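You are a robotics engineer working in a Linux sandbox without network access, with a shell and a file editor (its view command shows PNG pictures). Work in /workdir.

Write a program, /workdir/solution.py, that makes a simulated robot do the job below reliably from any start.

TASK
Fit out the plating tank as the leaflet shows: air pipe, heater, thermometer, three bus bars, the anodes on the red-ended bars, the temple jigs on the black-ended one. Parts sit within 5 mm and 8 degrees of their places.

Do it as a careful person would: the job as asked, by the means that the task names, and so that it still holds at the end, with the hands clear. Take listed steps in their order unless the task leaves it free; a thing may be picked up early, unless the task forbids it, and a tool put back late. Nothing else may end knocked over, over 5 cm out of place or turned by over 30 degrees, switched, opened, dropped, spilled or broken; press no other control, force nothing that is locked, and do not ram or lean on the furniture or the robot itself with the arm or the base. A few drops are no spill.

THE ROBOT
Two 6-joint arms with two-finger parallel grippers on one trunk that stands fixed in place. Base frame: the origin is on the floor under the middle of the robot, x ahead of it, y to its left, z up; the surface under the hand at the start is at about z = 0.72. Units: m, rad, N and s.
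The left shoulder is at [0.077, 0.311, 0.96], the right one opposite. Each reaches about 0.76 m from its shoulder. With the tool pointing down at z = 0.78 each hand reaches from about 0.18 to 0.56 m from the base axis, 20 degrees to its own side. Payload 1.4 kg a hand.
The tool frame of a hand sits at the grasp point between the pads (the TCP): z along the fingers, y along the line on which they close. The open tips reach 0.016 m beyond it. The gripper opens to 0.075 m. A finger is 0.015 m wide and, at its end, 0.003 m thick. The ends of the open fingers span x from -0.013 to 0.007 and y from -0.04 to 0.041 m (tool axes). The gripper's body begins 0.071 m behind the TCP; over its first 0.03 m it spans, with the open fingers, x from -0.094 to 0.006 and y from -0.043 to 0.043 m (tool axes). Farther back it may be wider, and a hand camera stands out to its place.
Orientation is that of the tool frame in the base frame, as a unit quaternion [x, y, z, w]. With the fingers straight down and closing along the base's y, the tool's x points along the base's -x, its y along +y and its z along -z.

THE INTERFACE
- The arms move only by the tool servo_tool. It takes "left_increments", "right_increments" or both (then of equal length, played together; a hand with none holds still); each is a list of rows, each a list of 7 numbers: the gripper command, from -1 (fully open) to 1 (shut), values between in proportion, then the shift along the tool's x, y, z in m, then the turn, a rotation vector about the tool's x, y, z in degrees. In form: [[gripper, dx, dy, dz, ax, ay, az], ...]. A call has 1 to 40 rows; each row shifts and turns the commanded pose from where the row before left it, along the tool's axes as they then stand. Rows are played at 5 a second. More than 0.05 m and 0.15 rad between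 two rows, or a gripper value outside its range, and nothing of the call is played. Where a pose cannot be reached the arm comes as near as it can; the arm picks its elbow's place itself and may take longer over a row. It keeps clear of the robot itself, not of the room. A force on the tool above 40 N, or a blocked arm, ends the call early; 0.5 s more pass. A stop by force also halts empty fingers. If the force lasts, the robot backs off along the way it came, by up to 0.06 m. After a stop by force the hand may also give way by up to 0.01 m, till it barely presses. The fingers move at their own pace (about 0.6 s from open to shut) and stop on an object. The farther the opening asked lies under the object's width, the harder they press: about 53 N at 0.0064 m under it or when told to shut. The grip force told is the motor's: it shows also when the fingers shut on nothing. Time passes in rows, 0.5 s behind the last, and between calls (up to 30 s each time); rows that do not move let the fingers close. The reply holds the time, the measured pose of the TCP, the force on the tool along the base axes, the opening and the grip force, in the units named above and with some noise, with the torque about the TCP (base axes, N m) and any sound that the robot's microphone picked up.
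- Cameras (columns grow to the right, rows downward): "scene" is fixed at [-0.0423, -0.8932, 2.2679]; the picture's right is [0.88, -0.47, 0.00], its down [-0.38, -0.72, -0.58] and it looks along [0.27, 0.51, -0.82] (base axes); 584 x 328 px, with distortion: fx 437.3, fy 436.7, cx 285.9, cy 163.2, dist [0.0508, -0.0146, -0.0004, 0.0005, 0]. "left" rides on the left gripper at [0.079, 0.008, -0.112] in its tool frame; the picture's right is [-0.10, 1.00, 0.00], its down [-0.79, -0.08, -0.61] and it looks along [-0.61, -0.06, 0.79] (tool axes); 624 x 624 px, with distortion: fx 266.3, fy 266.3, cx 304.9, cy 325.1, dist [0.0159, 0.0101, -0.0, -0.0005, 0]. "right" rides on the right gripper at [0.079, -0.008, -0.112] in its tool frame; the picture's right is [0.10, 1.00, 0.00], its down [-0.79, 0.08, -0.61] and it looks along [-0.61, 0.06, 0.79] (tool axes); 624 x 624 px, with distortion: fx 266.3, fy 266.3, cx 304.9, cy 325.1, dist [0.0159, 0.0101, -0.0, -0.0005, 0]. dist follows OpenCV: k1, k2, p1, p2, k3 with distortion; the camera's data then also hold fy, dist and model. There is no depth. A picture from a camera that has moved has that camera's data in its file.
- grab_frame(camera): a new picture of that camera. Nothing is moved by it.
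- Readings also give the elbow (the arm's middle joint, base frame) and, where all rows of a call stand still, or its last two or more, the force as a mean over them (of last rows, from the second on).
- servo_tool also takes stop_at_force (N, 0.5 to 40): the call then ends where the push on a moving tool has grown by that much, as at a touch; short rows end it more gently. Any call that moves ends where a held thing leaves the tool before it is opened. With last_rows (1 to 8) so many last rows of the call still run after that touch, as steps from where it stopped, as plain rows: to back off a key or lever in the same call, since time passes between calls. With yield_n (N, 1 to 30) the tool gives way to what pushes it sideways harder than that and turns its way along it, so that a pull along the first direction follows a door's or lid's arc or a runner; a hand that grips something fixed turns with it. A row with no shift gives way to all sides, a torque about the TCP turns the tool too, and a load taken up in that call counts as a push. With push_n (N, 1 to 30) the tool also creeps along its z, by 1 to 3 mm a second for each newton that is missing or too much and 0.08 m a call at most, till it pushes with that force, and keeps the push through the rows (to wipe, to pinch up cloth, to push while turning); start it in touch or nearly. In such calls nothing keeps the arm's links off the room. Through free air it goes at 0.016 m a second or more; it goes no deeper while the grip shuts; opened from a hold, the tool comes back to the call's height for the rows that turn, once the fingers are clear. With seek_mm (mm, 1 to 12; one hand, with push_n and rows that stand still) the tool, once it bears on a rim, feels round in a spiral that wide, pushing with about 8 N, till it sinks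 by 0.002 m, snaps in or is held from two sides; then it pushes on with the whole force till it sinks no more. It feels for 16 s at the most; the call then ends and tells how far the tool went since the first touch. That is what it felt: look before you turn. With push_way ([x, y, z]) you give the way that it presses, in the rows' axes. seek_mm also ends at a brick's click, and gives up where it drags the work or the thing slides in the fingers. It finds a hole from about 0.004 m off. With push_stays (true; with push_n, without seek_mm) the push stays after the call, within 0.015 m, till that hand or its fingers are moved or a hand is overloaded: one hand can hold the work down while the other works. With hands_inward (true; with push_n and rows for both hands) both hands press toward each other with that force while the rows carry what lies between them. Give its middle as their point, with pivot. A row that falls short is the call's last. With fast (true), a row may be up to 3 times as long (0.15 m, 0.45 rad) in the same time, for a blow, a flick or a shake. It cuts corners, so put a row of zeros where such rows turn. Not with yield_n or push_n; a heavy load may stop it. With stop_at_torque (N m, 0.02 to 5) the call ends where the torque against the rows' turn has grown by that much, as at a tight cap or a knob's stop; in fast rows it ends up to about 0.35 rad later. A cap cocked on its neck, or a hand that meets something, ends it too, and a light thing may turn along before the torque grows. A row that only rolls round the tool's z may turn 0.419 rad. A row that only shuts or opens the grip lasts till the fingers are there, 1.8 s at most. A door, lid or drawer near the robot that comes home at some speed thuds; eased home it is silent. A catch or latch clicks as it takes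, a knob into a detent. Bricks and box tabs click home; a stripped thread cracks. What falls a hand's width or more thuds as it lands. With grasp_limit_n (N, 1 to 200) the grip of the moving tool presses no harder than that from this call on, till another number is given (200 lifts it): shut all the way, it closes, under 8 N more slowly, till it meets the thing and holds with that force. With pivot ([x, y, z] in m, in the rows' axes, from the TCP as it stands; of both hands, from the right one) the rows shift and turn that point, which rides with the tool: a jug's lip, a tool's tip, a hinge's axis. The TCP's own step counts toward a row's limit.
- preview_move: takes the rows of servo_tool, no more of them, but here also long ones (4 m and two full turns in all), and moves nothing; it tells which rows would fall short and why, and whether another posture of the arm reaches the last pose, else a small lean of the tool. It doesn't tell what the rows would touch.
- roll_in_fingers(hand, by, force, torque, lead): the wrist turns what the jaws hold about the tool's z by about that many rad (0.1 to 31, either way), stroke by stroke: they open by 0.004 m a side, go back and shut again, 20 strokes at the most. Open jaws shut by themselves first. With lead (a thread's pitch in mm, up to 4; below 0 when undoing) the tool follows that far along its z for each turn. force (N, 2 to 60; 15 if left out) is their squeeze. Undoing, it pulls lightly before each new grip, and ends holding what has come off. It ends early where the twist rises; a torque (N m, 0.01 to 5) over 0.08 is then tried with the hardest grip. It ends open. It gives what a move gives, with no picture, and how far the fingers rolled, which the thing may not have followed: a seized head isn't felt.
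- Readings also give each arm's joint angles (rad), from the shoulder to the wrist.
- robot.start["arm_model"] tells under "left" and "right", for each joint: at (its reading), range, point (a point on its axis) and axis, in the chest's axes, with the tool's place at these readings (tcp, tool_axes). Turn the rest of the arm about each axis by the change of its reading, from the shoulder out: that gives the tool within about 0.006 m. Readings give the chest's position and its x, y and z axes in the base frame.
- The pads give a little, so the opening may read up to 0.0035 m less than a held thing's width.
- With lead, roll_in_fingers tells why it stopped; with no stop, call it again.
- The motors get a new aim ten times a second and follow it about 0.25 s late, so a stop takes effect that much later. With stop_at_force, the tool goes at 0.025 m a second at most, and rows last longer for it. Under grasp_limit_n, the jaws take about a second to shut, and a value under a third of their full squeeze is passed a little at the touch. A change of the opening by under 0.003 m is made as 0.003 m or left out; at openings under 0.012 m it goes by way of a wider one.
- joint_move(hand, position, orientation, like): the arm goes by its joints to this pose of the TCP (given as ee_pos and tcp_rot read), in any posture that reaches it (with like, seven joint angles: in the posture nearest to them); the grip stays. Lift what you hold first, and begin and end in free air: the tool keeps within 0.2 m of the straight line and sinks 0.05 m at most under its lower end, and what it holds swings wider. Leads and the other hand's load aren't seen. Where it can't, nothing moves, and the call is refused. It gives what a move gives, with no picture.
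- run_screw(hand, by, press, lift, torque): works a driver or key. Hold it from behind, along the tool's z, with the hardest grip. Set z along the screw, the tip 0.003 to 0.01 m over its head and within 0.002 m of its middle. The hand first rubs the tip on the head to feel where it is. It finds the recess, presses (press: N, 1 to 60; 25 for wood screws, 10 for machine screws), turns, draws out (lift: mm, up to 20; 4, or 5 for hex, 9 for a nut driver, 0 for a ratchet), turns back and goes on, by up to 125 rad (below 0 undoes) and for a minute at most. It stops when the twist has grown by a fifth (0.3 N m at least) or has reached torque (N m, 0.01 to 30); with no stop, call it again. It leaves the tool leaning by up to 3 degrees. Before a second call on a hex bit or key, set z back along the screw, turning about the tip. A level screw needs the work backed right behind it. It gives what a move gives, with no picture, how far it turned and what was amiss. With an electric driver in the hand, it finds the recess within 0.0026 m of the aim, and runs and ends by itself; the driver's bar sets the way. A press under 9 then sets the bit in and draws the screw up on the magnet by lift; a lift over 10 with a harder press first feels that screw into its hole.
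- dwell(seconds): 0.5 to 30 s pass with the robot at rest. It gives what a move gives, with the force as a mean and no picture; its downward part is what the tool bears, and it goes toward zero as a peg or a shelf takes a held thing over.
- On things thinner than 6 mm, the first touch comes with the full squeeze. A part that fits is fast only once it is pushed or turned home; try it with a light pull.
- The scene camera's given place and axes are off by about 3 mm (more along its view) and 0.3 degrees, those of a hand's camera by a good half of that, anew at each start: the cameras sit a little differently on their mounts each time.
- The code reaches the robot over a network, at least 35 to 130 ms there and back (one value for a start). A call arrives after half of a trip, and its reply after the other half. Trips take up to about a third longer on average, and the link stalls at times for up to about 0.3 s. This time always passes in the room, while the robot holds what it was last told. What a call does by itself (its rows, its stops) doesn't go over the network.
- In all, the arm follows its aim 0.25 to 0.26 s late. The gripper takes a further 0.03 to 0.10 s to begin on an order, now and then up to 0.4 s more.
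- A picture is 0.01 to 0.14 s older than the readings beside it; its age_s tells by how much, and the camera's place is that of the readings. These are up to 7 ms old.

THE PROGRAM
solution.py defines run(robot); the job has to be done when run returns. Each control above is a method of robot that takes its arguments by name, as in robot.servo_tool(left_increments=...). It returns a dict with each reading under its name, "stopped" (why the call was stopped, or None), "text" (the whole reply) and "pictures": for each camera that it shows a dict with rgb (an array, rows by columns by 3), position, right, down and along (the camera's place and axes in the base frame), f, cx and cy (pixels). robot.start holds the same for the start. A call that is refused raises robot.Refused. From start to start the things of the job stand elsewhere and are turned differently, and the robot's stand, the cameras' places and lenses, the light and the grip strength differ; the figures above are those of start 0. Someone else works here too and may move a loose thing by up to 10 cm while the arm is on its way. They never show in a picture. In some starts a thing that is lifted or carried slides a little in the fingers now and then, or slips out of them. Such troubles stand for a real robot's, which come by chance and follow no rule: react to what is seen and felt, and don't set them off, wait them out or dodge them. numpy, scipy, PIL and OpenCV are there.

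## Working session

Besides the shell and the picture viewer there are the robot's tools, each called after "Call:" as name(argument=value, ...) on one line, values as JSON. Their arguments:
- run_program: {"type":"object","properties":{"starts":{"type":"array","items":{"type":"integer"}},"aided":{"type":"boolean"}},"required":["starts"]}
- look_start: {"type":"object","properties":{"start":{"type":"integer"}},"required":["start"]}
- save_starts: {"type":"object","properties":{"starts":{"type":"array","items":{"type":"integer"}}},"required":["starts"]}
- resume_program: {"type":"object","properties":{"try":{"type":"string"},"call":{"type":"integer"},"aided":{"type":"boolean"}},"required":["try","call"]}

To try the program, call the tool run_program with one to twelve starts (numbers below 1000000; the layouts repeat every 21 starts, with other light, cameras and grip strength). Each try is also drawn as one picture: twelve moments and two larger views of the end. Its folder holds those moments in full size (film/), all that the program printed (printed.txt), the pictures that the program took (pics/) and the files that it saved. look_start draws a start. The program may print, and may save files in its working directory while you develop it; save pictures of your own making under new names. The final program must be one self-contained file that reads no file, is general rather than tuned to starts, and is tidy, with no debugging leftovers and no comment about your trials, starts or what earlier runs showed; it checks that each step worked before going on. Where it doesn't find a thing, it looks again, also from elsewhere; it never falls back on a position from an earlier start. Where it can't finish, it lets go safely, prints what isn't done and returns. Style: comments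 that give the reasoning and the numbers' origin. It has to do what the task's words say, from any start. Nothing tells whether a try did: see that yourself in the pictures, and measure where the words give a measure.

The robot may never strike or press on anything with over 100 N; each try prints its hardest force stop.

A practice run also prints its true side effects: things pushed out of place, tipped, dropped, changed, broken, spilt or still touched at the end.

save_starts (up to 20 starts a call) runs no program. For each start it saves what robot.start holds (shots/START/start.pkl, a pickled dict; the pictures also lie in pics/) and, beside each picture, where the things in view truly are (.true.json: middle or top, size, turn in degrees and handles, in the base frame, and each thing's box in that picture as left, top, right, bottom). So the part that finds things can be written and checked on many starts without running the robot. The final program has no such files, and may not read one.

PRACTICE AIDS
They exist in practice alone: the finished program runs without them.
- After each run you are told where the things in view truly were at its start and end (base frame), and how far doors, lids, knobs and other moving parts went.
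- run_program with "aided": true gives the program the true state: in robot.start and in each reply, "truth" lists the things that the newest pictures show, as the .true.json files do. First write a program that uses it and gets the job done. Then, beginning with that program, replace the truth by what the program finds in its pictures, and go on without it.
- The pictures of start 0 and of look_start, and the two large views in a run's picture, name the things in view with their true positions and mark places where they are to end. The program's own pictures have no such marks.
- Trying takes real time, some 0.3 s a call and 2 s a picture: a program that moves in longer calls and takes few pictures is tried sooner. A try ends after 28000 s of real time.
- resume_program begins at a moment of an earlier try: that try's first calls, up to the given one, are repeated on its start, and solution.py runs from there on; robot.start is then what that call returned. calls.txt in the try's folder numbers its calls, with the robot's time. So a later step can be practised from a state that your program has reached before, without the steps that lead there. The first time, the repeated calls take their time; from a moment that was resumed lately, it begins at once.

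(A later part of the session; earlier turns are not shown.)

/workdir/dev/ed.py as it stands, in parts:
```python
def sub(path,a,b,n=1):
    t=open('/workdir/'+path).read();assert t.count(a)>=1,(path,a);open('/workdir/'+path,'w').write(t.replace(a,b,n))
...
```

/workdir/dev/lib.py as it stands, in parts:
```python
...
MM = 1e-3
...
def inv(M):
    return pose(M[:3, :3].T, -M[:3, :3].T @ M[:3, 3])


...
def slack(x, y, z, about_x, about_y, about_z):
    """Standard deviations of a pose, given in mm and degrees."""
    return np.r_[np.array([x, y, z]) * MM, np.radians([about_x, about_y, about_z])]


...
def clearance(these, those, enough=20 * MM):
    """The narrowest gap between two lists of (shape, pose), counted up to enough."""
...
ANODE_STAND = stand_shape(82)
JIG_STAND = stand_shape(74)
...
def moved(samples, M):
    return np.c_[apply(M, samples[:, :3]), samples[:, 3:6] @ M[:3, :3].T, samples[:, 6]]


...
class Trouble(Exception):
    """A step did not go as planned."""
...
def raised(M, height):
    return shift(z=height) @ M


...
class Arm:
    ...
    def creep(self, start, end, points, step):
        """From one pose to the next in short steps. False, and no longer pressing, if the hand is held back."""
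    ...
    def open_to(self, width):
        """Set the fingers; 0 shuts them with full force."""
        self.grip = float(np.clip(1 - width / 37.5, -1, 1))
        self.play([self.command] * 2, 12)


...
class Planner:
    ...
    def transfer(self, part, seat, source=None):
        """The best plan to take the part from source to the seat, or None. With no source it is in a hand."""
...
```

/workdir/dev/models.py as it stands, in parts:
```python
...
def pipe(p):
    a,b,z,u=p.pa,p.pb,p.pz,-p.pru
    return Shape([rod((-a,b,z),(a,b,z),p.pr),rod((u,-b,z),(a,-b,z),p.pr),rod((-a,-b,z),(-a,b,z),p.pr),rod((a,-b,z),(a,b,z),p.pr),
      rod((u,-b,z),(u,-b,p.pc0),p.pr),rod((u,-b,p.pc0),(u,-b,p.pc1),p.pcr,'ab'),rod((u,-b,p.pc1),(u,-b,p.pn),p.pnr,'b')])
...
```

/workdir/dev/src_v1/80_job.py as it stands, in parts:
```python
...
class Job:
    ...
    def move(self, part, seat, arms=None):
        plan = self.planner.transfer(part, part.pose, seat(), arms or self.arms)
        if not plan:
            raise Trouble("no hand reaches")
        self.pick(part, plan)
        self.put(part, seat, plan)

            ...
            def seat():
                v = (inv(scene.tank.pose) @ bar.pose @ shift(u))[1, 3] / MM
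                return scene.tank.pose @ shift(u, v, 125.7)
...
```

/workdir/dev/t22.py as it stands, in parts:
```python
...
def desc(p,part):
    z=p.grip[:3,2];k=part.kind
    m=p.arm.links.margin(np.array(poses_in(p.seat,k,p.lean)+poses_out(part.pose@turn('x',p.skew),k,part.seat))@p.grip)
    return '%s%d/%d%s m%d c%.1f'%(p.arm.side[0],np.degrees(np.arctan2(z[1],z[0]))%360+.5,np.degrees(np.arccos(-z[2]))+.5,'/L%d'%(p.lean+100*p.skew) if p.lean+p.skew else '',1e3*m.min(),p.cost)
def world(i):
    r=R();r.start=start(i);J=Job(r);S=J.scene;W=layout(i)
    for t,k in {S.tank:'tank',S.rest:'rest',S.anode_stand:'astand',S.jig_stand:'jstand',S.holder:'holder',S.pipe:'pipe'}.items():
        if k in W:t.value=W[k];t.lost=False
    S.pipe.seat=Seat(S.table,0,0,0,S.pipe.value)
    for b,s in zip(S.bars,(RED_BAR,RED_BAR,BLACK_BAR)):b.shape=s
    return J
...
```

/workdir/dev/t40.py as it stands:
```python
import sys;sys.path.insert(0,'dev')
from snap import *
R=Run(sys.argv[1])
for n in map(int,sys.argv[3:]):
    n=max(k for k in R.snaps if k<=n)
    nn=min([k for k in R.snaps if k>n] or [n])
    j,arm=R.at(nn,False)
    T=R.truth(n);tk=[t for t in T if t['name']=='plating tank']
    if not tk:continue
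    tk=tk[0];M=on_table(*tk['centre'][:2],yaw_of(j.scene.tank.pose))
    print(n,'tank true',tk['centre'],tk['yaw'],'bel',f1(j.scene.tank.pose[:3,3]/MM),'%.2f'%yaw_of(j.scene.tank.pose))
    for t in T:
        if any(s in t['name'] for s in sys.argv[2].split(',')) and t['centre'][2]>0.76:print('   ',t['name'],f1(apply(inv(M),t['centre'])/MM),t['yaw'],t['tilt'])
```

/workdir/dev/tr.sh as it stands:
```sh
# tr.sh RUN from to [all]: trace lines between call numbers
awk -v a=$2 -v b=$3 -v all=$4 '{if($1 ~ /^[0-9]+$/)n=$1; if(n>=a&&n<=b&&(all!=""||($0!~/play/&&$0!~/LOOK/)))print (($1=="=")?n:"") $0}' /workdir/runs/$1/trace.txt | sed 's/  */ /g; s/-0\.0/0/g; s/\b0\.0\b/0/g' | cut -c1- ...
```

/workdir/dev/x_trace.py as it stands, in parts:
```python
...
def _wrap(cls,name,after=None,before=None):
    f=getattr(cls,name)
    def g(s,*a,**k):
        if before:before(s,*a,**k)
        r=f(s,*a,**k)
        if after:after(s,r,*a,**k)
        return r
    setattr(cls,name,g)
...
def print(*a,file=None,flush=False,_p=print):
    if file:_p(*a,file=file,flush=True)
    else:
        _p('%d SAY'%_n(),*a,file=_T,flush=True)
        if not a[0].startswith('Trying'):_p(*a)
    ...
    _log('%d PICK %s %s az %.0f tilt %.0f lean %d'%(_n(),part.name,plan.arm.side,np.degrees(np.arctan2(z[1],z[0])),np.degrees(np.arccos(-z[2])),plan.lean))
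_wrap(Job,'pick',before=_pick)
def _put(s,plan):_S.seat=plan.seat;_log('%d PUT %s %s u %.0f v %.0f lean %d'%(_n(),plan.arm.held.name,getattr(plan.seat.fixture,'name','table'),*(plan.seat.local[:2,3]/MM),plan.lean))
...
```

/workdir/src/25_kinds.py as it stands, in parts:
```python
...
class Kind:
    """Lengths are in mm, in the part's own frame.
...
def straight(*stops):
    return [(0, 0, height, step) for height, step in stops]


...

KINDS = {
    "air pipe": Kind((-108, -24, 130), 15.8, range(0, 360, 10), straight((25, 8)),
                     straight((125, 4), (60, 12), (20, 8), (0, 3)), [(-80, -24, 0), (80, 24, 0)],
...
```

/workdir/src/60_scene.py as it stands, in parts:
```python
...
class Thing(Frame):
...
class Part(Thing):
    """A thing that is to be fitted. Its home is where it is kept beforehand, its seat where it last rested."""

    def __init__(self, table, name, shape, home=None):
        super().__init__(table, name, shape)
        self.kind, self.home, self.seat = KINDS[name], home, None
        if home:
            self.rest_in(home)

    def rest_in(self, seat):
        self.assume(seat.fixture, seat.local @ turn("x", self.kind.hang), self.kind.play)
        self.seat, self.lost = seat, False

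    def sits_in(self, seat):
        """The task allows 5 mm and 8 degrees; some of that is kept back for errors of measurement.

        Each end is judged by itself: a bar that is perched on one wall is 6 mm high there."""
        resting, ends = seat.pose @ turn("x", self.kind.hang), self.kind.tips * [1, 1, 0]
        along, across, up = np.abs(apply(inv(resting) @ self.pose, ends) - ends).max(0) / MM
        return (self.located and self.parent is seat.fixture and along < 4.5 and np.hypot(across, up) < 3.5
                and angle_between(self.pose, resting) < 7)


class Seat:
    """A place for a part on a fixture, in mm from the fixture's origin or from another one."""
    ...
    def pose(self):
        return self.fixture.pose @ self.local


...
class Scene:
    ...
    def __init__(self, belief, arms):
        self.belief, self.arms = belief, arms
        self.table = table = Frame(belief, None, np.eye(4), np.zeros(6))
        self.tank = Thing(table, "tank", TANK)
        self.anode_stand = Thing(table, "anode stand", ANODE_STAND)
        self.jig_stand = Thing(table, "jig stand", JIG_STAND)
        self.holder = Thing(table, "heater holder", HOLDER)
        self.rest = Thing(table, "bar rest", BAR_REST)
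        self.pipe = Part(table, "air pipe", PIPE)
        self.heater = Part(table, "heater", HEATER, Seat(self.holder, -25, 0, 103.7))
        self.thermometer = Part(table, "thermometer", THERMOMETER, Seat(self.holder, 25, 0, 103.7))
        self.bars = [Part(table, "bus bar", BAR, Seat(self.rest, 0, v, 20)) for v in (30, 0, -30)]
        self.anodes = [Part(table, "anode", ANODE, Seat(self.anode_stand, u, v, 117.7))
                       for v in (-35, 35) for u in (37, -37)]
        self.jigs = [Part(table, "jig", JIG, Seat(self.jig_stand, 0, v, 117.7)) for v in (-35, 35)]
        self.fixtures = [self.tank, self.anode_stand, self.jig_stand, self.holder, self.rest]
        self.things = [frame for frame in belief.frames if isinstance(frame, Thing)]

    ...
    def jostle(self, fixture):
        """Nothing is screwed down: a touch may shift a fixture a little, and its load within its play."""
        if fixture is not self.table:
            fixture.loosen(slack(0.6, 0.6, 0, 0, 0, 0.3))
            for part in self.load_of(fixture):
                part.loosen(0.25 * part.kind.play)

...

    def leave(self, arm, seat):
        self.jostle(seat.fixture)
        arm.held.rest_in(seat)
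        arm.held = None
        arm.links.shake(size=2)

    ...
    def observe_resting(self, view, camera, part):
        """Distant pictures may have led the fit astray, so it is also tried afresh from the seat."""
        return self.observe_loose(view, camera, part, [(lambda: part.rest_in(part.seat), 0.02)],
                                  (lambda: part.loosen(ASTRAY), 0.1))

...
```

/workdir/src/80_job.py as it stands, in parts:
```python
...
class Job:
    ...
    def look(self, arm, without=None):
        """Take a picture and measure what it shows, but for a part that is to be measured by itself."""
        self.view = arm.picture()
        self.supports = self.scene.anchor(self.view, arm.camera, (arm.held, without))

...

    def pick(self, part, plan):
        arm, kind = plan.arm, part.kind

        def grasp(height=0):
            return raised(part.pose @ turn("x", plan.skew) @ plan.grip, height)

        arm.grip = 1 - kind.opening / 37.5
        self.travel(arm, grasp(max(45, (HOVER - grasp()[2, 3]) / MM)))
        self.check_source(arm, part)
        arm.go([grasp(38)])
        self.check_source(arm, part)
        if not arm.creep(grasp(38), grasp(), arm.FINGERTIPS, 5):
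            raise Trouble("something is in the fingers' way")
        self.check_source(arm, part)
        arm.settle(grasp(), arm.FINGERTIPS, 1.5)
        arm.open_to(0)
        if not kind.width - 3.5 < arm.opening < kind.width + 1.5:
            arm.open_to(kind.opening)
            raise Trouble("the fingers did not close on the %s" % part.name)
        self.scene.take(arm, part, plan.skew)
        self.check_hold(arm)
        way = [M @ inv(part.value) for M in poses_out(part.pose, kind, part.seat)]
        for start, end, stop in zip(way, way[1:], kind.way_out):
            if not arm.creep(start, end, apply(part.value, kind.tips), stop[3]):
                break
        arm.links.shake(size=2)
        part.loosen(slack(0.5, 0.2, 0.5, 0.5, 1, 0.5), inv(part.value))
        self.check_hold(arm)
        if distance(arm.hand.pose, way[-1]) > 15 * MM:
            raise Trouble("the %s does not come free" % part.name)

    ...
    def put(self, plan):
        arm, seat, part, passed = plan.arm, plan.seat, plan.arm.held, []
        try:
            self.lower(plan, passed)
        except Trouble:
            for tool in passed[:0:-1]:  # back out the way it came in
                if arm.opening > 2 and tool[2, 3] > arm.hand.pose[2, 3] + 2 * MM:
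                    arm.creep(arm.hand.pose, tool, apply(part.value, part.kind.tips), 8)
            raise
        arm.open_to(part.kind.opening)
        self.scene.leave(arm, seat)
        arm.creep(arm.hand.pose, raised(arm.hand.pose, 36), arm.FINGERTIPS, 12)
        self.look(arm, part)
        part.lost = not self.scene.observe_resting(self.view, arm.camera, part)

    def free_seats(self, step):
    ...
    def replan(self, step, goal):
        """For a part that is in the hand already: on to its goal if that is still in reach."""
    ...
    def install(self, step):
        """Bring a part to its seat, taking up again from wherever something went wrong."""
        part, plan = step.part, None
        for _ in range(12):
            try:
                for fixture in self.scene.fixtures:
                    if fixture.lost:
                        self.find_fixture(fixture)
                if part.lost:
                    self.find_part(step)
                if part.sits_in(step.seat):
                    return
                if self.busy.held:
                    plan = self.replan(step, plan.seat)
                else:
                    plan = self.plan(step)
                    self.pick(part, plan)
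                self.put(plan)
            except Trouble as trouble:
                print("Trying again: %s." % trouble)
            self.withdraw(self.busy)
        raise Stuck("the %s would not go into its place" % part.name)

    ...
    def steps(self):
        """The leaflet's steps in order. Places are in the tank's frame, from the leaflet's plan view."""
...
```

```bash
cd /workdir && cat dev/ed.py && python3 - <<'E'
import sys;sys.path.insert(0,'dev')
from ed import *
sub('src/25_kinds.py','''KINDS = {
''','''def stand_kind(u):
    """A stand is only ever drawn along the table, by a free stretch of its near rail."""
    return Kind((u, -35, 116), 6, (0, 180), [], straight((0, 3)), [(0, 0, 0)], slack(4, 4, 0.1, 0.1, 0.1, 2))


KINDS = {
    "anode stand": stand_kind(0),
    "jig stand": stand_kind(38),
''')
sub('src/60_scene.py','''Thing(table, "anode stand", ANODE_STAND)''','''Part(table, "anode stand", ANODE_STAND)''')
sub('src/60_scene.py','''Thing(table, "jig stand", JIG_STAND)''','''Part(table, "jig stand", JIG_STAND)''')
sub('src/60_scene.py','''A thing that is to be fitted. Its home''','''A thing that the hands move. Its home''')
sub('src/80_job.py','''    def pick(self, part, plan):
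        arm, kind = plan.arm, part.kind
''','''    def close_on(self, part, plan):
        arm, kind = plan.arm, part.kind
''')
sub('src/80_job.py','''            raise Trouble("the fingers did not close on the %s" % part.name)
        self.scene.take''','''            raise Trouble("the fingers did not close on the %s" % part.name)

    def pick(self, part, plan):
        arm, kind = plan.arm, part.kind
        self.close_on(part, plan)
        self.scene.take''')
sub('src/80_job.py','''        arm.open_to(part.kind.opening)
        self.scene.leave(arm, seat)
        arm.creep(arm.hand.pose, raised(arm.hand.pose, 36), arm.FINGERTIPS, 12)
        self.look(arm, part)
        part.lost = not self.scene.observe_resting(self.view, arm.camera, part)
''','''        self.release(arm, part, seat)

    def release(self, arm, part, seat):
        arm.open_to(part.kind.opening)
        self.scene.leave(arm, part, seat)
        arm.creep(arm.hand.pose, raised(arm.hand.pose, 36), arm.FINGERTIPS, 12)
        self.look(arm, part)
        part.lost = not self.scene.observe_resting(self.view, arm.camera, part)

    def make_room(self, step):
        """A bar sticks out of the tank by 26 mm, and a stand may be closer than that. True if one had to be moved."""
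        scene, tank = self.scene, self.scene.tank.pose
        for stand in (scene.anode_stand, scene.jig_stand):
            if clearance([(step.part.shape, step.seat.pose)], [(stand.shape, stand.pose)]) < 4 * MM:
                away = pose(p=15 * MM * tank[:3, 0] * np.sign((inv(tank) @ stand.pose)[0, 3]))
                plan = self.planner.transfer(stand, Seat(scene.table, 0, 0, 0, away @ stand.pose), stand.pose)
                if plan:
                    self.close_on(stand, plan)
                    arm, here = plan.arm, plan.arm.hand.pose
                    arm.creep(here, away @ here, arm.FINGERTIPS, 3)
                    self.release(arm, stand, plan.seat)
                    return True
        return False
''')
sub('src/80_job.py','''                    plan = self.replan(step, plan.seat)
                else:
                    plan = self.plan(step)
                    self.pick(part, plan)
                self.put(plan)
''','''                    plan = self.replan(step, plan.seat)
                    self.put(plan)
                elif not self.make_room(step):
                    plan = self.plan(step)
                    self.pick(part, plan)
                    self.put(plan)
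''')
sub('src/60_scene.py','''    def leave(self, arm, seat):
        self.jostle(seat.fixture)
        arm.held.rest_in(seat)
''','''    def leave(self, arm, part, seat):
        self.jostle(seat.fixture)
        part.rest_in(seat)
''')
sub('dev/x_trace.py',"_wrap(Job,'pick',before=_pick)","_wrap(Job,'close_on',before=_pick)")
E
bash dev/build.sh && cat > dev/t43.py <<'E'
import sys;sys.path.insert(0,'dev')
from t22 import *
for i in range(21):
    J=world(i);s=J.scene;o=[]
    s.pipe.rest_in(J.steps()[0].seat)
    for f,sg in ((s.jig_stand,1),(s.anode_stand,-1)):
        if not f.located:o.append('?');continue
        f.seat=Seat(s.table,0,0,0,f.value)
        p=J.planner.transfer(f,Seat(s.table,0,0,0,pose(p=.015*sg*s.tank.pose[:3,0])@f.pose),f.pose)
        o.append(desc(p,f) if p else 'NONE')
    print(i,' | '.join(o))
E
python3 dev/t43.py
```

```text
def sub(path,a,b,n=1):
    t=open('/workdir/'+path).read();assert t.count(a)>=1,(path,a);open('/workdir/'+path,'w').write(t.replace(a,b,n))
def cut(path,a,b,new):
    t=open('/workdir/'+path).read();i=t.index(a);j=t.index(b,i) if b else len(t);open('/workdir/'+path,'w').write(t[:i]+new+t[j:])
0 r0/25 m49 c0.7 | l0/25 m80 c0.8
1 ? | l0/25 m74 c3.0
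2 r180/25 m64 c0.8 | l0/25 m88 c0.8
3 r180/25 m61 c0.8 | l180/31 m81 c4.0
4 r0/25 m103 c0.8 | l0/25 m58 c0.8
5 r0/25 m77 c0.8 | l0/10 m33 c3.3
6 r0/25 m48 c0.6 | l0/25 m90 c0.9
7 r180/25 m39 c0.8 | l0/25 m72 c0.8
8 r180/25 m76 c0.8 | l0/13 m63 c1.7
9 r0/28 m8 c6.1 | l0/25 m90 c0.8
10 r0/25 m53 c0.7 | l0/22 m83 c1.0
11 r0/28 m29 c1.4 | l0/22 m58 c1.3
12 r180/25 m56 c0.8 | l0/10 m36 c3.6
13 ? | l0/19 m75 c1.2
14 r0/25 m72 c0.8 | l0/25 m49 c0.8
15 r0/25 m92 c0.8 | l0/13 m30 c2.3
16 r0/25 m100 c0.8 | l0/25 m79 c0.8
17 r0/25 m70 c0.7 | l0/25 m54 c1.8
18 r180/25 m56 c0.8 | l0/10 m28 c3.6
19 r0/25 m59 c0.7 | l0/22 m74 c1.0
20 r0/25 m78 c0.8 | l0/22 m58 c1.0
```

```bash
cd /workdir && sed -i 's/\[(stand.shape, stand.pose)\]) < 4 \* MM/[(stand.shape, stand.pose)]) < 10 * MM/' src/80_job.py && bash dev/build.sh dev/rec.py dev/x_trace.py dev/x_run.py && sed -i 's/\[(stand.shape, stand.pose)\]) < 10 \* MM/[(stand.shape, stand.pose)]) < 4 * MM/' src/80_job.py && df -h /workdir | tail -1 && du -sh runs
```

```text
/dev/vda        252G  8.8G   73G  11% /
7.2G	runs
```

Call:
run_program(starts=[34,45,28,22,42,17,29,31], aided=true)

```text
start 34: the program ran to its end; ended at 1637 s after 1495 calls; force stops 0; side effects: none; picture: runs/022_start34/film.png
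truly, at the start (base frame, m): plating tank middle [0.539, -0.075, 0.779], turned -93.0 degrees; air pipe middle [0.385, -0.382, 0.797], turned -82.0 degrees; rod heater middle [0.349, 0.229, 0.799], turned -87.0 degrees; stem thermometer middle [0.352, 0.179, 0.795], turned -87.0 degrees; red-ended bus bar middle [0.373, -0.037, 0.74], turned -95.0 degrees; black-ended bus bar middle [0.343, -0.034, 0.74], turned -95.0 degrees; red-ended bus bar middle [0.403, -0.039, 0.74], turned -95.0 degrees; nickel anode middle [0.502, 0.25, 0.805], turned -69.0 degrees; nickel anode middle [0.529, 0.181, 0.805], turned -69.0 degrees; nickel anode middle [0.567, 0.276, 0.805], turned -69.0 degrees; nickel anode middle [0.594, 0.207, 0.805], turned -69.0 degrees; temple jig middle [0.504, -0.309, 0.805], turned -88.0 degrees; temple jig middle [0.574, -0.308, 0.805], turned -88.0 degrees; bar rest middle [0.373, -0.037, 0.729], turned -95.0 degrees; heater holder middle [0.351, 0.204, 0.772], turned -87.0 degrees; jig stand middle [0.539, -0.309, 0.78], turned -88.0 degrees
truly, at the end (base frame, m): plating tank middle [0.539, -0.075, 0.779], turned -93.0 degrees; air pipe middle [0.539, -0.059, 0.805], turned -93.0 degrees; rod heater middle [0.571, 0.035, 0.813], turned -92.0 degrees; stem thermometer middle [0.561, -0.188, 0.809], turned -96.0 degrees; red-ended bus bar middle [0.491, -0.072, 0.838], turned -92.0 degrees; black-ended bus bar middle [0.539, -0.075, 0.838], turned -93.0 degrees; red-ended bus bar middle [0.588, -0.076, 0.838], turned -93.0 degrees; nickel anode middle [0.59, -0.028, 0.813], turned -93.0 degrees; nickel anode middle [0.585, -0.126, 0.813], turned -93.0 degrees; nickel anode middle [0.493, -0.023, 0.813], turned -92.0 degrees; nickel anode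 middle [0.489, -0.122, 0.813], turned -92.0 degrees; temple jig middle [0.536, -0.135, 0.813], turned -93.0 degrees; temple jig middle [0.541, -0.014, 0.813], turned -93.0 degrees; heater holder middle [0.349, 0.201, 0.772], turned -88.0 degrees; jig stand middle [0.529, -0.32, 0.78], turned -82.0 degrees; anode stand middle [0.548, 0.228, 0.78], turned -68.0 degrees
The tank is fitted out.
worst 2.2 mm; moved plati 0/0, heate 4/-1, jig s 15/6; calls 1495

start 45: the program ran to its end; ended at 1350 s after 1254 calls; force stops 0; side effects: none; picture: runs/022_start45/film.png
truly, at the start (base frame, m): plating tank middle [0.543, -0.065, 0.779], turned -96.0 degrees; air pipe middle [0.363, -0.406, 0.797], turned -94.0 degrees; rod heater middle [0.397, 0.26, 0.799], turned -78.0 degrees; stem thermometer middle [0.408, 0.211, 0.795], turned -78.0 degrees; red-ended bus bar middle [0.383, -0.074, 0.74], turned -90.0 degrees; black-ended bus bar middle [0.353, -0.074, 0.74], turned -90.0 degrees; red-ended bus bar middle [0.413, -0.074, 0.74], turned -90.0 degrees; nickel anode middle [0.553, 0.256, 0.805], turned -126.0 degrees; nickel anode middle [0.509, 0.196, 0.805], turned -126.0 degrees; nickel anode middle [0.61, 0.215, 0.805], turned -126.0 degrees; nickel anode middle [0.566, 0.155, 0.805], turned -126.0 degrees; temple jig middle [0.485, -0.297, 0.805], turned -94.0 degrees; temple jig middle [0.555, -0.302, 0.805], turned -94.0 degrees; bar rest middle [0.383, -0.074, 0.729], turned -90.0 degrees; heater holder middle [0.402, 0.235, 0.772], turned -78.0 degrees; jig stand middle [0.521, -0.3, 0.78], turned -94.0 degrees
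truly, at the end (base frame, m): plating tank middle [0.543, -0.065, 0.779], turned -96.0 degrees; air pipe middle [0.543, -0.05, 0.805], turned -97.0 degrees; rod heater middle [0.581, 0.043, 0.813], turned -95.0 degrees; stem thermometer middle [0.556, -0.178, 0.809], turned -98.0 degrees; red-ended bus bar middle [0.495, -0.059, 0.838], turned -96.0 degrees; black-ended bus bar middle [0.543, -0.063, 0.838], turned -96.0 degrees; red-ended bus bar middle [0.591, -0.069, 0.838], turned -96.0 degrees; nickel anode middle [0.596, -0.021, 0.813], turned -96.0 degrees; nickel anode middle [0.586, -0.118, 0.813], turned -96.0 degrees; nickel anode middle [0.5, -0.011, 0.813], turned -96.0 degrees; nickel anode middle [0.489, -0.111, 0.813], turned -96.0 degrees; temple jig middle [0.536, -0.123, 0.813], turned -96.0 degrees; temple jig middle [0.549, -0.003, 0.813], turned -96.0 degrees; heater holder middle [0.402, 0.235, 0.772], turned -78.0 degrees; jig stand middle [0.516, -0.309, 0.78], turned -94.0 degrees; anode stand middle [0.559, 0.206, 0.78], turned -126.0 degrees
The tank is fitted out.
worst 2.3 mm; moved plati 0/0, heate 0/0, jig s 10/0; calls 1254

start 28: the program ran to its end; ended at 1733 s after 1491 calls; force stops 0; side effects: none; picture: runs/022_start28/film.png
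truly, at the start (base frame, m): plating tank middle [0.593, -0.086, 0.779], turned -90.0 degrees; air pipe middle [0.43, -0.398, 0.797], turned -91.0 degrees; rod heater middle [0.394, 0.23, 0.799], turned -104.0 degrees; stem thermometer middle [0.382, 0.181, 0.795], turned -104.0 degrees; red-ended bus bar middle [0.383, -0.06, 0.74], turned -101.0 degrees; black-ended bus bar middle [0.354, -0.054, 0.74], turned -101.0 degrees; red-ended bus bar middle [0.412, -0.066, 0.74], turned -101.0 degrees; nickel anode middle [0.503, 0.203, 0.805], turned -93.0 degrees; nickel anode middle [0.499, 0.129, 0.805], turned -93.0 degrees; nickel anode middle [0.573, 0.2, 0.805], turned -93.0 degrees; nickel anode middle [0.569, 0.126, 0.805], turned -93.0 degrees; temple jig middle [0.511, -0.319, 0.805], turned -89.0 degrees; temple jig middle [0.581, -0.317, 0.805], turned -89.0 degrees; bar rest middle [0.383, -0.06, 0.729], turned -101.0 degrees; jig stand middle [0.546, -0.318, 0.78], turned -89.0 degrees; heater holder middle [0.388, 0.206, 0.772], turned -104.0 degrees
truly, at the end (base frame, m): plating tank middle [0.593, -0.086, 0.779], turned -90.0 degrees; air pipe middle [0.592, -0.07, 0.805], turned -90.0 degrees; rod heater middle [0.618, 0.025, 0.813], turned -89.0 degrees; stem thermometer middle [0.619, -0.196, 0.809], turned -90.0 degrees; red-ended bus bar middle [0.545, -0.085, 0.838], turned -90.0 degrees; black-ended bus bar middle [0.593, -0.086, 0.838], turned -90.0 degrees; red-ended bus bar middle [0.641, -0.085, 0.838], turned -90.0 degrees; nickel anode middle [0.641, -0.036, 0.813], turned -90.0 degrees; nickel anode middle [0.641, -0.133, 0.813], turned -90.0 degrees; nickel anode middle [0.545, -0.036, 0.813], turned -90.0 degrees; nickel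 anode middle [0.545, -0.134, 0.813], turned -90.0 degrees; temple jig middle [0.593, -0.146, 0.813], turned -89.0 degrees; temple jig middle [0.592, -0.025, 0.813], turned -90.0 degrees; heater holder middle [0.388, 0.206, 0.772], turned -104.0 degrees; jig stand middle [0.539, -0.33, 0.78], turned -86.0 degrees; anode stand middle [0.53, 0.175, 0.78], turned -94.0 degrees
The tank is fitted out.
worst 2.8 mm; moved plati 0/0, heate 0/0, jig s 14/3; calls 1491

start 22: the program ran to its end; ended at 1612 s after 1481 calls; force stops 0; side effects: none; picture: runs/022_start22/film.png
truly, at the start (base frame, m): plating tank middle [0.555, -0.078, 0.779], turned -79.0 degrees; air pipe middle [0.423, -0.434, 0.797], turned -98.0 degrees; rod heater middle [0.373, 0.205, 0.799], turned -67.0 degrees; stem thermometer middle [0.392, 0.159, 0.795], turned -67.0 degrees; red-ended bus bar middle [0.372, -0.085, 0.74], turned -94.0 degrees; black-ended bus bar middle [0.342, -0.083, 0.74], turned -94.0 degrees; red-ended bus bar middle [0.402, -0.088, 0.74], turned -94.0 degrees; nickel anode middle [0.499, 0.218, 0.805], turned -98.0 degrees; nickel anode middle [0.489, 0.145, 0.805], turned -98.0 degrees; nickel anode middle [0.569, 0.209, 0.805], turned -98.0 degrees; nickel anode middle [0.559, 0.136, 0.805], turned -98.0 degrees; temple jig middle [0.547, -0.343, 0.805], turned -96.0 degrees; temple jig middle [0.617, -0.35, 0.805], turned -96.0 degrees; bar rest middle [0.372, -0.085, 0.729], turned -94.0 degrees; heater holder middle [0.383, 0.182, 0.772], turned -67.0 degrees; jig stand middle [0.582, -0.347, 0.78], turned -96.0 degrees
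truly, at the end (base frame, m): plating tank middle [0.555, -0.078, 0.779], turned -79.0 degrees; air pipe middle [0.55, -0.062, 0.805], turned -79.0 degrees; rod heater middle [0.559, 0.036, 0.813], turned -78.0 degrees; stem thermometer middle [0.603, -0.181, 0.809], turned -79.0 degrees; red-ended bus bar middle [0.507, -0.085, 0.838], turned -79.0 degrees; black-ended bus bar middle [0.555, -0.078, 0.838], turned -79.0 degrees; red-ended bus bar middle [0.602, -0.066, 0.838], turned -79.0 degrees; nickel anode middle [0.592, -0.018, 0.813], turned -79.0 degrees; nickel anode middle [0.611, -0.115, 0.813], turned -79.0 degrees; nickel anode middle [0.497, -0.039, 0.813], turned -79.0 degrees; nickel anode middle [0.517, -0.135, 0.813], turned -79.0 degrees; temple jig middle [0.566, -0.136, 0.813], turned -79.0 degrees; temple jig middle [0.543, -0.018, 0.813], turned -79.0 degrees; heater holder middle [0.383, 0.182, 0.772], turned -67.0 degrees; jig stand middle [0.582, -0.347, 0.78], turned -96.0 degrees; anode stand middle [0.524, 0.18, 0.78], turned -100.0 degrees
The tank is fitted out.
worst 2.8 mm; moved plati 0/0, heate 0/0, jig s 0/0; calls 1481

start 42: the program ran to its end; ended at 1403 s after 1287 calls; force stops 0; side effects: none; picture: runs/022_start42/film.png
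truly, at the start (base frame, m): plating tank middle [0.54, -0.045, 0.779], turned -92.0 degrees; air pipe middle [0.418, -0.337, 0.797], turned -85.0 degrees; rod heater middle [0.391, 0.276, 0.799], turned -73.0 degrees; stem thermometer middle [0.406, 0.228, 0.795], turned -73.0 degrees; red-ended bus bar middle [0.362, -0.046, 0.74], turned -88.0 degrees; black-ended bus bar middle [0.332, -0.047, 0.74], turned -88.0 degrees; red-ended bus bar middle [0.392, -0.045, 0.74], turned -88.0 degrees; nickel anode middle [0.501, 0.244, 0.805], turned -89.0 degrees; nickel anode middle [0.502, 0.17, 0.805], turned -89.0 degrees; nickel anode middle [0.571, 0.245, 0.805], turned -89.0 degrees; nickel anode middle [0.572, 0.171, 0.805], turned -89.0 degrees; temple jig middle [0.54, -0.376, 0.805], turned -62.0 degrees; temple jig middle [0.602, -0.343, 0.805], turned -62.0 degrees; heater holder middle [0.399, 0.252, 0.772], turned -73.0 degrees; bar rest middle [0.362, -0.046, 0.729], turned -88.0 degrees; anode stand middle [0.536, 0.208, 0.78], turned -89.0 degrees
truly, at the end (base frame, m): plating tank middle [0.54, -0.045, 0.779], turned -92.0 degrees; air pipe middle [0.539, -0.029, 0.805], turned -93.0 degrees; rod heater middle [0.571, 0.065, 0.813], turned -92.0 degrees; stem thermometer middle [0.563, -0.157, 0.809], turned -93.0 degrees; red-ended bus bar middle [0.492, -0.042, 0.838], turned -92.0 degrees; black-ended bus bar middle [0.54, -0.045, 0.838], turned -92.0 degrees; red-ended bus bar middle [0.589, -0.046, 0.838], turned -92.0 degrees; nickel anode middle [0.591, 0.003, 0.813], turned -92.0 degrees; nickel anode middle [0.587, -0.096, 0.813], turned -92.0 degrees; nickel anode middle [0.493, 0.006, 0.813], turned -92.0 degrees; nickel anode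 middle [0.49, -0.091, 0.813], turned -92.0 degrees; temple jig middle [0.537, -0.105, 0.813], turned -92.0 degrees; temple jig middle [0.542, 0.016, 0.813], turned -92.0 degrees; heater holder middle [0.399, 0.252, 0.772], turned -73.0 degrees; jig stand middle [0.571, -0.359, 0.78], turned -62.0 degrees; anode stand middle [0.534, 0.208, 0.78], turned -90.0 degrees
The tank is fitted out.
worst 2.2 mm; moved plati 0/0, heate 0/0, anode 2/-1; calls 1287

start 17: the program ran to its end; ended at 1517 s after 1311 calls; force stops 0; side effects: none; picture: runs/022_start17/film.png
truly, at the start (base frame, m): plating tank middle [0.559, -0.074, 0.779], turned -88.0 degrees; air pipe middle [0.405, -0.389, 0.797], turned -81.0 degrees; rod heater middle [0.383, 0.244, 0.799], turned -83.0 degrees; stem thermometer middle [0.389, 0.194, 0.795], turned -83.0 degrees; red-ended bus bar middle [0.38, -0.09, 0.74], turned -84.0 degrees; black-ended bus bar middle [0.35, -0.093, 0.74], turned -84.0 degrees; red-ended bus bar middle [0.41, -0.087, 0.74], turned -84.0 degrees; nickel anode middle [0.52, 0.232, 0.805], turned -104.0 degrees; nickel anode middle [0.502, 0.161, 0.805], turned -104.0 degrees; nickel anode middle [0.588, 0.216, 0.805], turned -104.0 degrees; nickel anode middle [0.57, 0.144, 0.805], turned -104.0 degrees; temple jig middle [0.514, -0.365, 0.805], turned -73.0 degrees; temple jig middle [0.581, -0.344, 0.805], turned -73.0 degrees; bar rest middle [0.38, -0.09, 0.729], turned -84.0 degrees; heater holder middle [0.386, 0.219, 0.772], turned -83.0 degrees; jig stand middle [0.548, -0.354, 0.78], turned -73.0 degrees
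truly, at the end (base frame, m): plating tank middle [0.56, -0.074, 0.779], turned -88.0 degrees; air pipe middle [0.558, -0.058, 0.805], turned -88.0 degrees; rod heater middle [0.582, 0.037, 0.813], turned -87.0 degrees; stem thermometer middle [0.591, -0.185, 0.809], turned -88.0 degrees; red-ended bus bar middle [0.512, -0.076, 0.838], turned -87.0 degrees; black-ended bus bar middle [0.56, -0.074, 0.838], turned -88.0 degrees; red-ended bus bar middle [0.608, -0.072, 0.838], turned -88.0 degrees; nickel anode middle [0.606, -0.022, 0.813], turned -88.0 degrees; nickel anode middle [0.61, -0.122, 0.813], turned -88.0 degrees; nickel anode middle [0.509, -0.027, 0.813], turned -87.0 degrees; nickel anode middle [0.514, -0.126, 0.813], turned -87.0 degrees; temple jig middle [0.562, -0.134, 0.813], turned -87.0 degrees; temple jig middle [0.557, -0.014, 0.813], turned -88.0 degrees; heater holder middle [0.386, 0.219, 0.772], turned -83.0 degrees; jig stand middle [0.548, -0.354, 0.78], turned -73.0 degrees; anode stand middle [0.544, 0.189, 0.78], turned -104.0 degrees
The tank is fitted out.
worst 2.1 mm; moved plati 1/0, heate 0/0, jig s 0/0; calls 1311

start 29: the program ran to its end; ended at 1604 s after 1460 calls; force stops 0; side effects: none; picture: runs/022_start29/film.png
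truly, at the start (base frame, m): plating tank middle [0.553, -0.085, 0.779], turned -97.0 degrees; air pipe middle [0.385, -0.349, 0.797], turned -83.0 degrees; rod heater middle [0.359, 0.238, 0.799], turned -82.0 degrees; stem thermometer middle [0.366, 0.189, 0.795], turned -82.0 degrees; red-ended bus bar middle [0.373, -0.056, 0.74], turned -82.0 degrees; black-ended bus bar middle [0.343, -0.06, 0.74], turned -82.0 degrees; red-ended bus bar middle [0.402, -0.052, 0.74], turned -82.0 degrees; nickel anode middle [0.495, 0.215, 0.805], turned -70.0 degrees; nickel anode middle [0.52, 0.145, 0.805], turned -70.0 degrees; nickel anode middle [0.561, 0.239, 0.805], turned -70.0 degrees; nickel anode middle [0.586, 0.169, 0.805], turned -70.0 degrees; temple jig middle [0.52, -0.336, 0.805], turned -112.0 degrees; temple jig middle [0.585, -0.363, 0.805], turned -112.0 degrees; bar rest middle [0.373, -0.056, 0.729], turned -82.0 degrees; heater holder middle [0.362, 0.214, 0.772], turned -82.0 degrees; jig stand middle [0.553, -0.349, 0.78], turned -112.0 degrees
truly, at the end (base frame, m): plating tank middle [0.553, -0.085, 0.779], turned -97.0 degrees; air pipe middle [0.554, -0.068, 0.805], turned -97.0 degrees; rod heater middle [0.592, 0.022, 0.813], turned -98.0 degrees; stem thermometer middle [0.567, -0.198, 0.809], turned -96.0 degrees; red-ended bus bar middle [0.506, -0.079, 0.838], turned -97.0 degrees; black-ended bus bar middle [0.553, -0.083, 0.838], turned -97.0 degrees; red-ended bus bar middle [0.601, -0.09, 0.838], turned -97.0 degrees; nickel anode middle [0.607, -0.04, 0.813], turned -97.0 degrees; nickel anode middle [0.595, -0.139, 0.813], turned -97.0 degrees; nickel anode middle [0.511, -0.03, 0.813], turned -97.0 degrees; nickel anode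 middle [0.5, -0.128, 0.813], turned -97.0 degrees; temple jig middle [0.545, -0.143, 0.813], turned -96.0 degrees; temple jig middle [0.559, -0.023, 0.813], turned -97.0 degrees; jig stand middle [0.553, -0.349, 0.78], turned -112.0 degrees; anode stand middle [0.54, 0.192, 0.78], turned -70.0 degrees
The tank is fitted out.
worst 2.6 mm; moved plati 0/0, heate 1/-1, jig s 0/0; calls 1460

start 31: the program ran to its end; ended at 1413 s after 1304 calls; force stops 0; side effects: none; picture: runs/022_start31/film.png
truly, at the start (base frame, m): plating tank middle [0.567, -0.101, 0.779], turned -95.0 degrees; air pipe middle [0.387, -0.423, 0.797], turned -92.0 degrees; rod heater middle [0.407, 0.191, 0.799], turned -86.0 degrees; stem thermometer middle [0.41, 0.142, 0.795], turned -86.0 degrees; red-ended bus bar middle [0.363, -0.074, 0.74], turned -92.0 degrees; black-ended bus bar middle [0.333, -0.073, 0.74], turned -92.0 degrees; red-ended bus bar middle [0.393, -0.075, 0.74], turned -92.0 degrees; nickel anode middle [0.494, 0.223, 0.805], turned -88.0 degrees; nickel anode middle [0.497, 0.149, 0.805], turned -88.0 degrees; nickel anode middle [0.564, 0.226, 0.805], turned -88.0 degrees; nickel anode middle [0.567, 0.152, 0.805], turned -88.0 degrees; temple jig middle [0.532, -0.386, 0.805], turned -72.0 degrees; temple jig middle [0.598, -0.365, 0.805], turned -72.0 degrees; bar rest middle [0.363, -0.074, 0.729], turned -92.0 degrees; heater holder middle [0.408, 0.166, 0.772], turned -86.0 degrees; anode stand middle [0.53, 0.187, 0.78], turned -88.0 degrees
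truly, at the end (base frame, m): plating tank middle [0.567, -0.101, 0.779], turned -95.0 degrees; air pipe middle [0.567, -0.085, 0.805], turned -95.0 degrees; rod heater middle [0.603, 0.006, 0.813], turned -94.0 degrees; stem thermometer middle [0.582, -0.215, 0.809], turned -96.0 degrees; red-ended bus bar middle [0.519, -0.097, 0.838], turned -95.0 degrees; black-ended bus bar middle [0.567, -0.099, 0.838], turned -95.0 degrees; red-ended bus bar middle [0.614, -0.104, 0.838], turned -95.0 degrees; nickel anode middle [0.618, -0.055, 0.813], turned -95.0 degrees; nickel anode middle [0.61, -0.154, 0.813], turned -95.0 degrees; nickel anode middle [0.523, -0.048, 0.813], turned -95.0 degrees; nickel anode middle [0.515, -0.146, 0.813], turned -95.0 degrees; temple jig middle [0.561, -0.16, 0.813], turned -95.0 degrees; temple jig middle [0.572, -0.04, 0.813], turned -95.0 degrees; heater holder middle [0.408, 0.166, 0.772], turned -86.0 degrees; jig stand middle [0.565, -0.376, 0.78], turned -72.0 degrees; anode stand middle [0.53, 0.188, 0.78], turned -87.0 degrees
The tank is fitted out.
worst 2.5 mm; moved plati 0/0, heate 0/0, anode 1/1; calls 1304
```

```bash
cd /workdir && grep -HE "SAY|PICK (jig|anode) stand" runs/022*/trace.txt | grep -vE "fitted out|worst" | cut -c6-130; grep -n "stand.pose)\]) <" src/80_job.py
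```

```text
022_start22/trace.txt:278 PICK anode stand left az 0 tilt 25 lean 0
022_start22/trace.txt:332 PICK anode stand left az 0 tilt 25 lean 0
022_start22/trace.txt:1150 SAY Trying again: the anode is held up on its way in.
022_start28/trace.txt:345 PICK jig stand right az 180 tilt 25 lean 0
022_start28/trace.txt:383 PICK jig stand right az 0 tilt 25 lean 0
022_start28/trace.txt:432 PICK jig stand right az 0 tilt 25 lean 0
022_start28/trace.txt:556 PICK anode stand left az 0 tilt 25 lean 0
022_start28/trace.txt:1242 SAY Trying again: the anode has slid in the fingers.
022_start29/trace.txt:135 SAY Trying again: the heater has slid in the fingers.
022_start29/trace.txt:866 SAY Trying again: the anode has slid in the fingers.
022_start29/trace.txt:871 SAY Trying again: the anode has slid in the fingers.
022_start34/trace.txt:277 PICK jig stand right az 0 tilt 25 lean 0
022_start34/trace.txt:327 PICK jig stand right az 0 tilt 25 lean 0
022_start34/trace.txt:372 PICK jig stand right az 0 tilt 25 lean 0
022_start34/trace.txt:412 PICK jig stand right az 0 tilt 25 lean 0
022_start34/trace.txt:457 PICK jig stand right az 0 tilt 25 lean 0
022_start34/trace.txt:892 SAY Trying again: the anode has slid in the fingers.
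022_start34/trace.txt:977 SAY Trying again: the anode has slid in the fingers.
022_start34/trace.txt:1280 SAY Trying again: the jig is not where it was.
022_start42/trace.txt:432 PICK anode stand left az 0 tilt 25 lean 0
022_start45/trace.txt:69 SAY Trying again: the air pipe has fallen out of the hand.
022_start45/trace.txt:255 PICK jig stand right az 180 tilt 25 lean 0
022_start45/trace.txt:920 SAY Trying again: the anode has slid in the fingers.
207:            if clearance([(step.part.shape, step.seat.pose)], [(stand.shape, stand.pose)]) < 4 * MM:
```

```bash
cd /workdir && bash dev/tr.sh 022_start34 296 330 all; bash dev/tr.sh 022_start34 330 500 | grep stand | cut -c1-150; python3 dev/t40.py 022_start34 "jig stand" 277 327 372 412 457 500
```

```text
 296 r play1 at [499 -346 835] miss [-1.8 -0.5 -1.8] [-0.2 -0.6 -0.2] trim [-4.1 0.2 1.0] F [1 0 -2] w 22.4 
 297 r play1 at [500 -346 836] miss [-0.5 -0.3 -0.8] [-0.2 -0.8 -0.2] trim [-3.4 0.4 1.8] F [-2 0 -1] w 22.4 
 298 r play1 at [501 -344 838] miss [0.1 0.8 1.5] [-0.3 -0.5 0] trim [-3.2 0.5 2.1] F [-6 -0 -1] w 22.4 
 299 r play1 at [499 -345 838] miss [-1.1 0.6 1.0] [-0.1 -0.3 0] trim [-3.3 0.2 1.5] F [1 0 2] w 22.4 
 300 r play2 at [500 -345 838] miss [-0.4 -0.2 1.0] [-0.1 -0.4 0.1] trim [-3.3 0.2 1.5] F [2 -0 2] w 5.8 
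 301 r play1 at [499 -347 838] miss [-0.7 1.3 0.8] [0 -0.1 0.5] trim [-3.1 0.3 1.0] F [10 5 1] w 5.8 
 302 r play1 at [499 -348 838] miss [-0.8 3.0 0.8] [0.3 0 0.9] trim [-2.9 -0.2 0.7] F [9 4 3] w 5.8 
 303 r play1 at [499 -349 838] miss [-0.9 2.5 0.8] [0.5 -0.1 1.1] trim [-2.6 -1.4 0.4] F [9 6 3] w 5.8 
 304 r play1 at [498 -351 839] miss [-1.1 3.5 1.0] [1.1 -0.1 1.0] trim [-2.3 -2.4 0.1] F [8 5 5] w 5.8 
 305 r play1 at [498 -351 838] miss [-1.3 3.0 0.8] [1.2 -0.2 1.1] trim [-1.9 -3.6 -0.3] F [5 6 5] w 5.8 
 306 r play1 at [498 -352 838] miss [-1.3 2.8 0.4] [1.3 0 1.3] trim [-1.4 -4.8 -0.5] F [-4 5 4] w 5.8 
 307 r play1 at [498 -354 838] miss [-1.2 3.6 0.7] [2.0 -0.1 1.3] trim [-0.9 -6.0 -0.7] F [-4 5 5] w 5.8 
 308 r play1 at [498 -354 838] miss [-1.2 3.2 0.5] [2.2 -0.1 1.3] trim [-0.4 -7.2 -0.9] F [-6 6 5] w 5.8 
 309 r play1 at [498 -355 838] miss [-1.0 2.4 0.5] [2.5 0.1 1.4] trim [0 -8.4 -1.0] F [-6 6 5] w 5.8 
 310 r play1 at [498 -357 838] miss [-1.1 3.6 0.7] [3.0 0.1 1.4] trim [0.4 -9.5 -1.2] F [1 7 9] w 5.8 
 311 r play1 at [498 -357 838] miss [-0.9 3.1 0.6] [3.1 0.1 1.5] trim [0.8 -10.0 -1.4] F [-6 7 7] w 5.8 
 312 r play1 at [499 -357 838] miss [-0.6 3.1 0.6] [3.2 0.4 1.4] trim [1.1 -10.0 -1.5] F [-7 7 6] w 5.8 
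 313 r play1 at [499 -357 838] miss [-0.5 3.0 0.6] [3.2 0.4 1.4] trim [1.3 -10.0 -1.7] F [-6 6 7] w 5.8 
 314 r play2 at [501 -369 838] miss [1.6 -9.0 0.4] [0.5 -0.1 0.8] trim [1.3 -10.0 -1.7] F [-2 1 2] w 21.8 
 315 r play1 at [501 -378 845] miss [0.3 -8.3 -1.7] [0.3 0.5 0.4] trim [0.7 -8.8 -1.8] F [-4 1 -1] w 21.8 
 316 r play1 at [500 -376 853] miss [-0.8 -6.8 -3.6] [0.6 0.9 0.6] trim [0.6 -7.6 -1.1] F [2 -1 -3] w 21.8 
 317 r play1 at [499 -375 854] miss [-1.6 -6.0 -2.2] [0.5 1.0 0.7] trim [0.9 -6.4 0.1] F [-1 0 -3] w 21.8 
 318 r play1 at [500 -374 864] miss [-0.7 -5.0 -1.5] [0.5 1.0 0.7] trim [1.6 -5.2 1.0] F [1 0 -3] w 21.8 
 319 r play1 at [500 -374 874] miss [-0.1 -4.7 -0.6] [0.5 1.0 0.9] trim [1.9 -4.0 1.6] F [1 -0 -3] w 21.8 
 321 LOOK r jig s 0.62
321 = jig stand 0.87 grip[27.6 -1.7 36.2][-0.4 1.0 -0.1] true[-0.3 2.3 0.1] tilt 0
 322 r play1 at [501 -377 883] miss [1.3 -2.0 0.5] [0.4 0.1 0.4] trim [2.2 -2.8 1.6] F [-8 0 -1] w 21.8 
 323 r play1 at [501 -376 891] miss [0.2 -1.1 0] [0.7 0.7 0.5] trim [1.7 -2.0 1.5] F [-3 0 -2] w 21.8 
 324 r play1 at [501 -376 900] miss [0.4 -0.5 -0.4] [0.7 0.8 0.8] trim [1.6 -1.6 1.5] F [-1 -0 -2] w 21.8 
 325 r play1 at [501 -376 908] miss [0.7 -0.7 -1.0] [0.7 0.7 0.7] trim [1.4 -1.5 1.6] F [-1 -0 -3] w 21.8 
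 326 r play1 at [500 -375 917] miss [0.4 0 -0.2] [0.6 0.6 0.7] trim [1.2 -1.2 2.1] F [7 -0 -0] w 21.8 
 327 r play1 at [501 -375 926] miss [0.7 0 0.5] [0.6 0.5 0.8] trim [1.0 -1.2 2.2] F [-1 -1 -3] w 21.8 
327 PICK jig stand right az 0 tilt 25 lean 0
 328 r play3 at [498 -344 929] miss [-1.6 0.6 -2.4] [0.2 0.8 0.4] trim [0 0 0] F [4 -0 -0] w 21.8 
 330 LOOK r jig s 0.56
330 = jig stand 0.82 grip[-0.2 -6.7 91.5][-1.2 0.1 0.2] true[0.1 0.8 0] tilt 0
330 = jig stand 0.82 grip[-0.2 -6.7 91.5][-1.2 0.1 0.2] true[0.1 0.8 0] tilt 0
333 = jig stand 0.64 grip[-0.2 3.2 37.6][0.3 -0.2 -0.1] true[0.1 1.6 0] tilt 0
343 = jig stand 0.59 grip[0.8 3.1 0.3][0.8 -0.3 -0.2] true[0.3 2.0 0] tilt 0
366 = jig stand 0.55 grip[26.6 4.9 36.7][2.1 0.5 -0.1] true[-1.5 6.9 0] tilt 0
372 PICK jig stand right az 0 tilt 25 lean 0
375 = jig stand 0.56 grip[0.2 0.5 93.9][-0.1 -0.1 0.2] true[-1.5 6.6 0] tilt 0
378 = jig stand 0.56 grip[1.4 1.7 34.1][-0.1 -0.3 0.2] true[-1.3 6.5 0] tilt 0
388 = jig stand 0.53 grip[1.5 2.9 -0.9][0.9 -0.4 0.1] true[-1.0 6.5 0] tilt 0
407 = jig stand 0.58 grip[15.6 0.3 37.8][0.9 0.3 -0.7] true[-1.6 9.5 0] tilt 0
412 PICK jig stand right az 0 tilt 25 lean 0
415 = jig stand 0.57 grip[2.1 -0.6 94.5][0.1 -0.4 0.1] true[-1.6 8.7 0] tilt 0
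418 = jig stand 0.59 grip[2.3 -0.6 35.5][-0.2 -0.4 0.1] true[-1.5 8.2 0] tilt 0
428 = jig stand 0.55 grip[2.2 2.5 -0.1][0.7 -0.5 0] true[-1.3 8.2 0] tilt 0
452 = jig stand 0.61 grip[16.0 -4.6 38.7][-0.5 1.7 -0.5] true[-1.1 10.9 0] tilt 0
457 PICK jig stand right az 0 tilt 25 lean 0
460 = jig stand 0.54 grip[-2.5 -7.7 90.1][-1.0 0 0.3] true[-1.6 11.8 0] tilt 0
463 = jig stand 0.54 grip[2.7 0 36.7][0.1 -0.2 0.1] true[-1.6 12.2 0] tilt 0
473 = jig stand 0.52 grip[2.8 0.7 0.5][0.6 -0.5 0.1] true[-1.5 11.8 0] tilt 0
495 = jig stand 0.46 grip[16.0 -0.2 37.5][0.7 1.3 -1.0] true[-2.5 15.0 -0.1] tilt 0
273 tank true [0.539, -0.075, 0.779] -93.0 bel [537.8 -76.7 720.0] -92.55
    jig stand [233.8 10.4 60.0] -88.0 0
321 tank true [0.539, -0.075, 0.779] -93.0 bel [538.0 -77.2 719.9] -92.58
    jig stand [232.9 8.5 60.0] -87.0 0
366 tank true [0.539, -0.075, 0.779] -93.0 bel [537.8 -77.5 719.9] -92.62
    jig stand [232.9 7.7 60.0] -86.0 0
407 tank true [0.539, -0.075, 0.779] -93.0 bel [537.8 -77.8 719.9] -92.65
    jig stand [238.0 6.0 60.0] -85.0 0
452 tank true [0.539, -0.075, 0.779] -93.0 bel [538.1 -78.2 720.0] -92.65
    jig stand [241.1 3.2 60.0] -83.0 0
495 tank true [0.539, -0.075, 0.779] -93.0 bel [538.0 -78.4 720.0] -92.67
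    jig stand [245.2 1.4 60.0] -82.0 0
```

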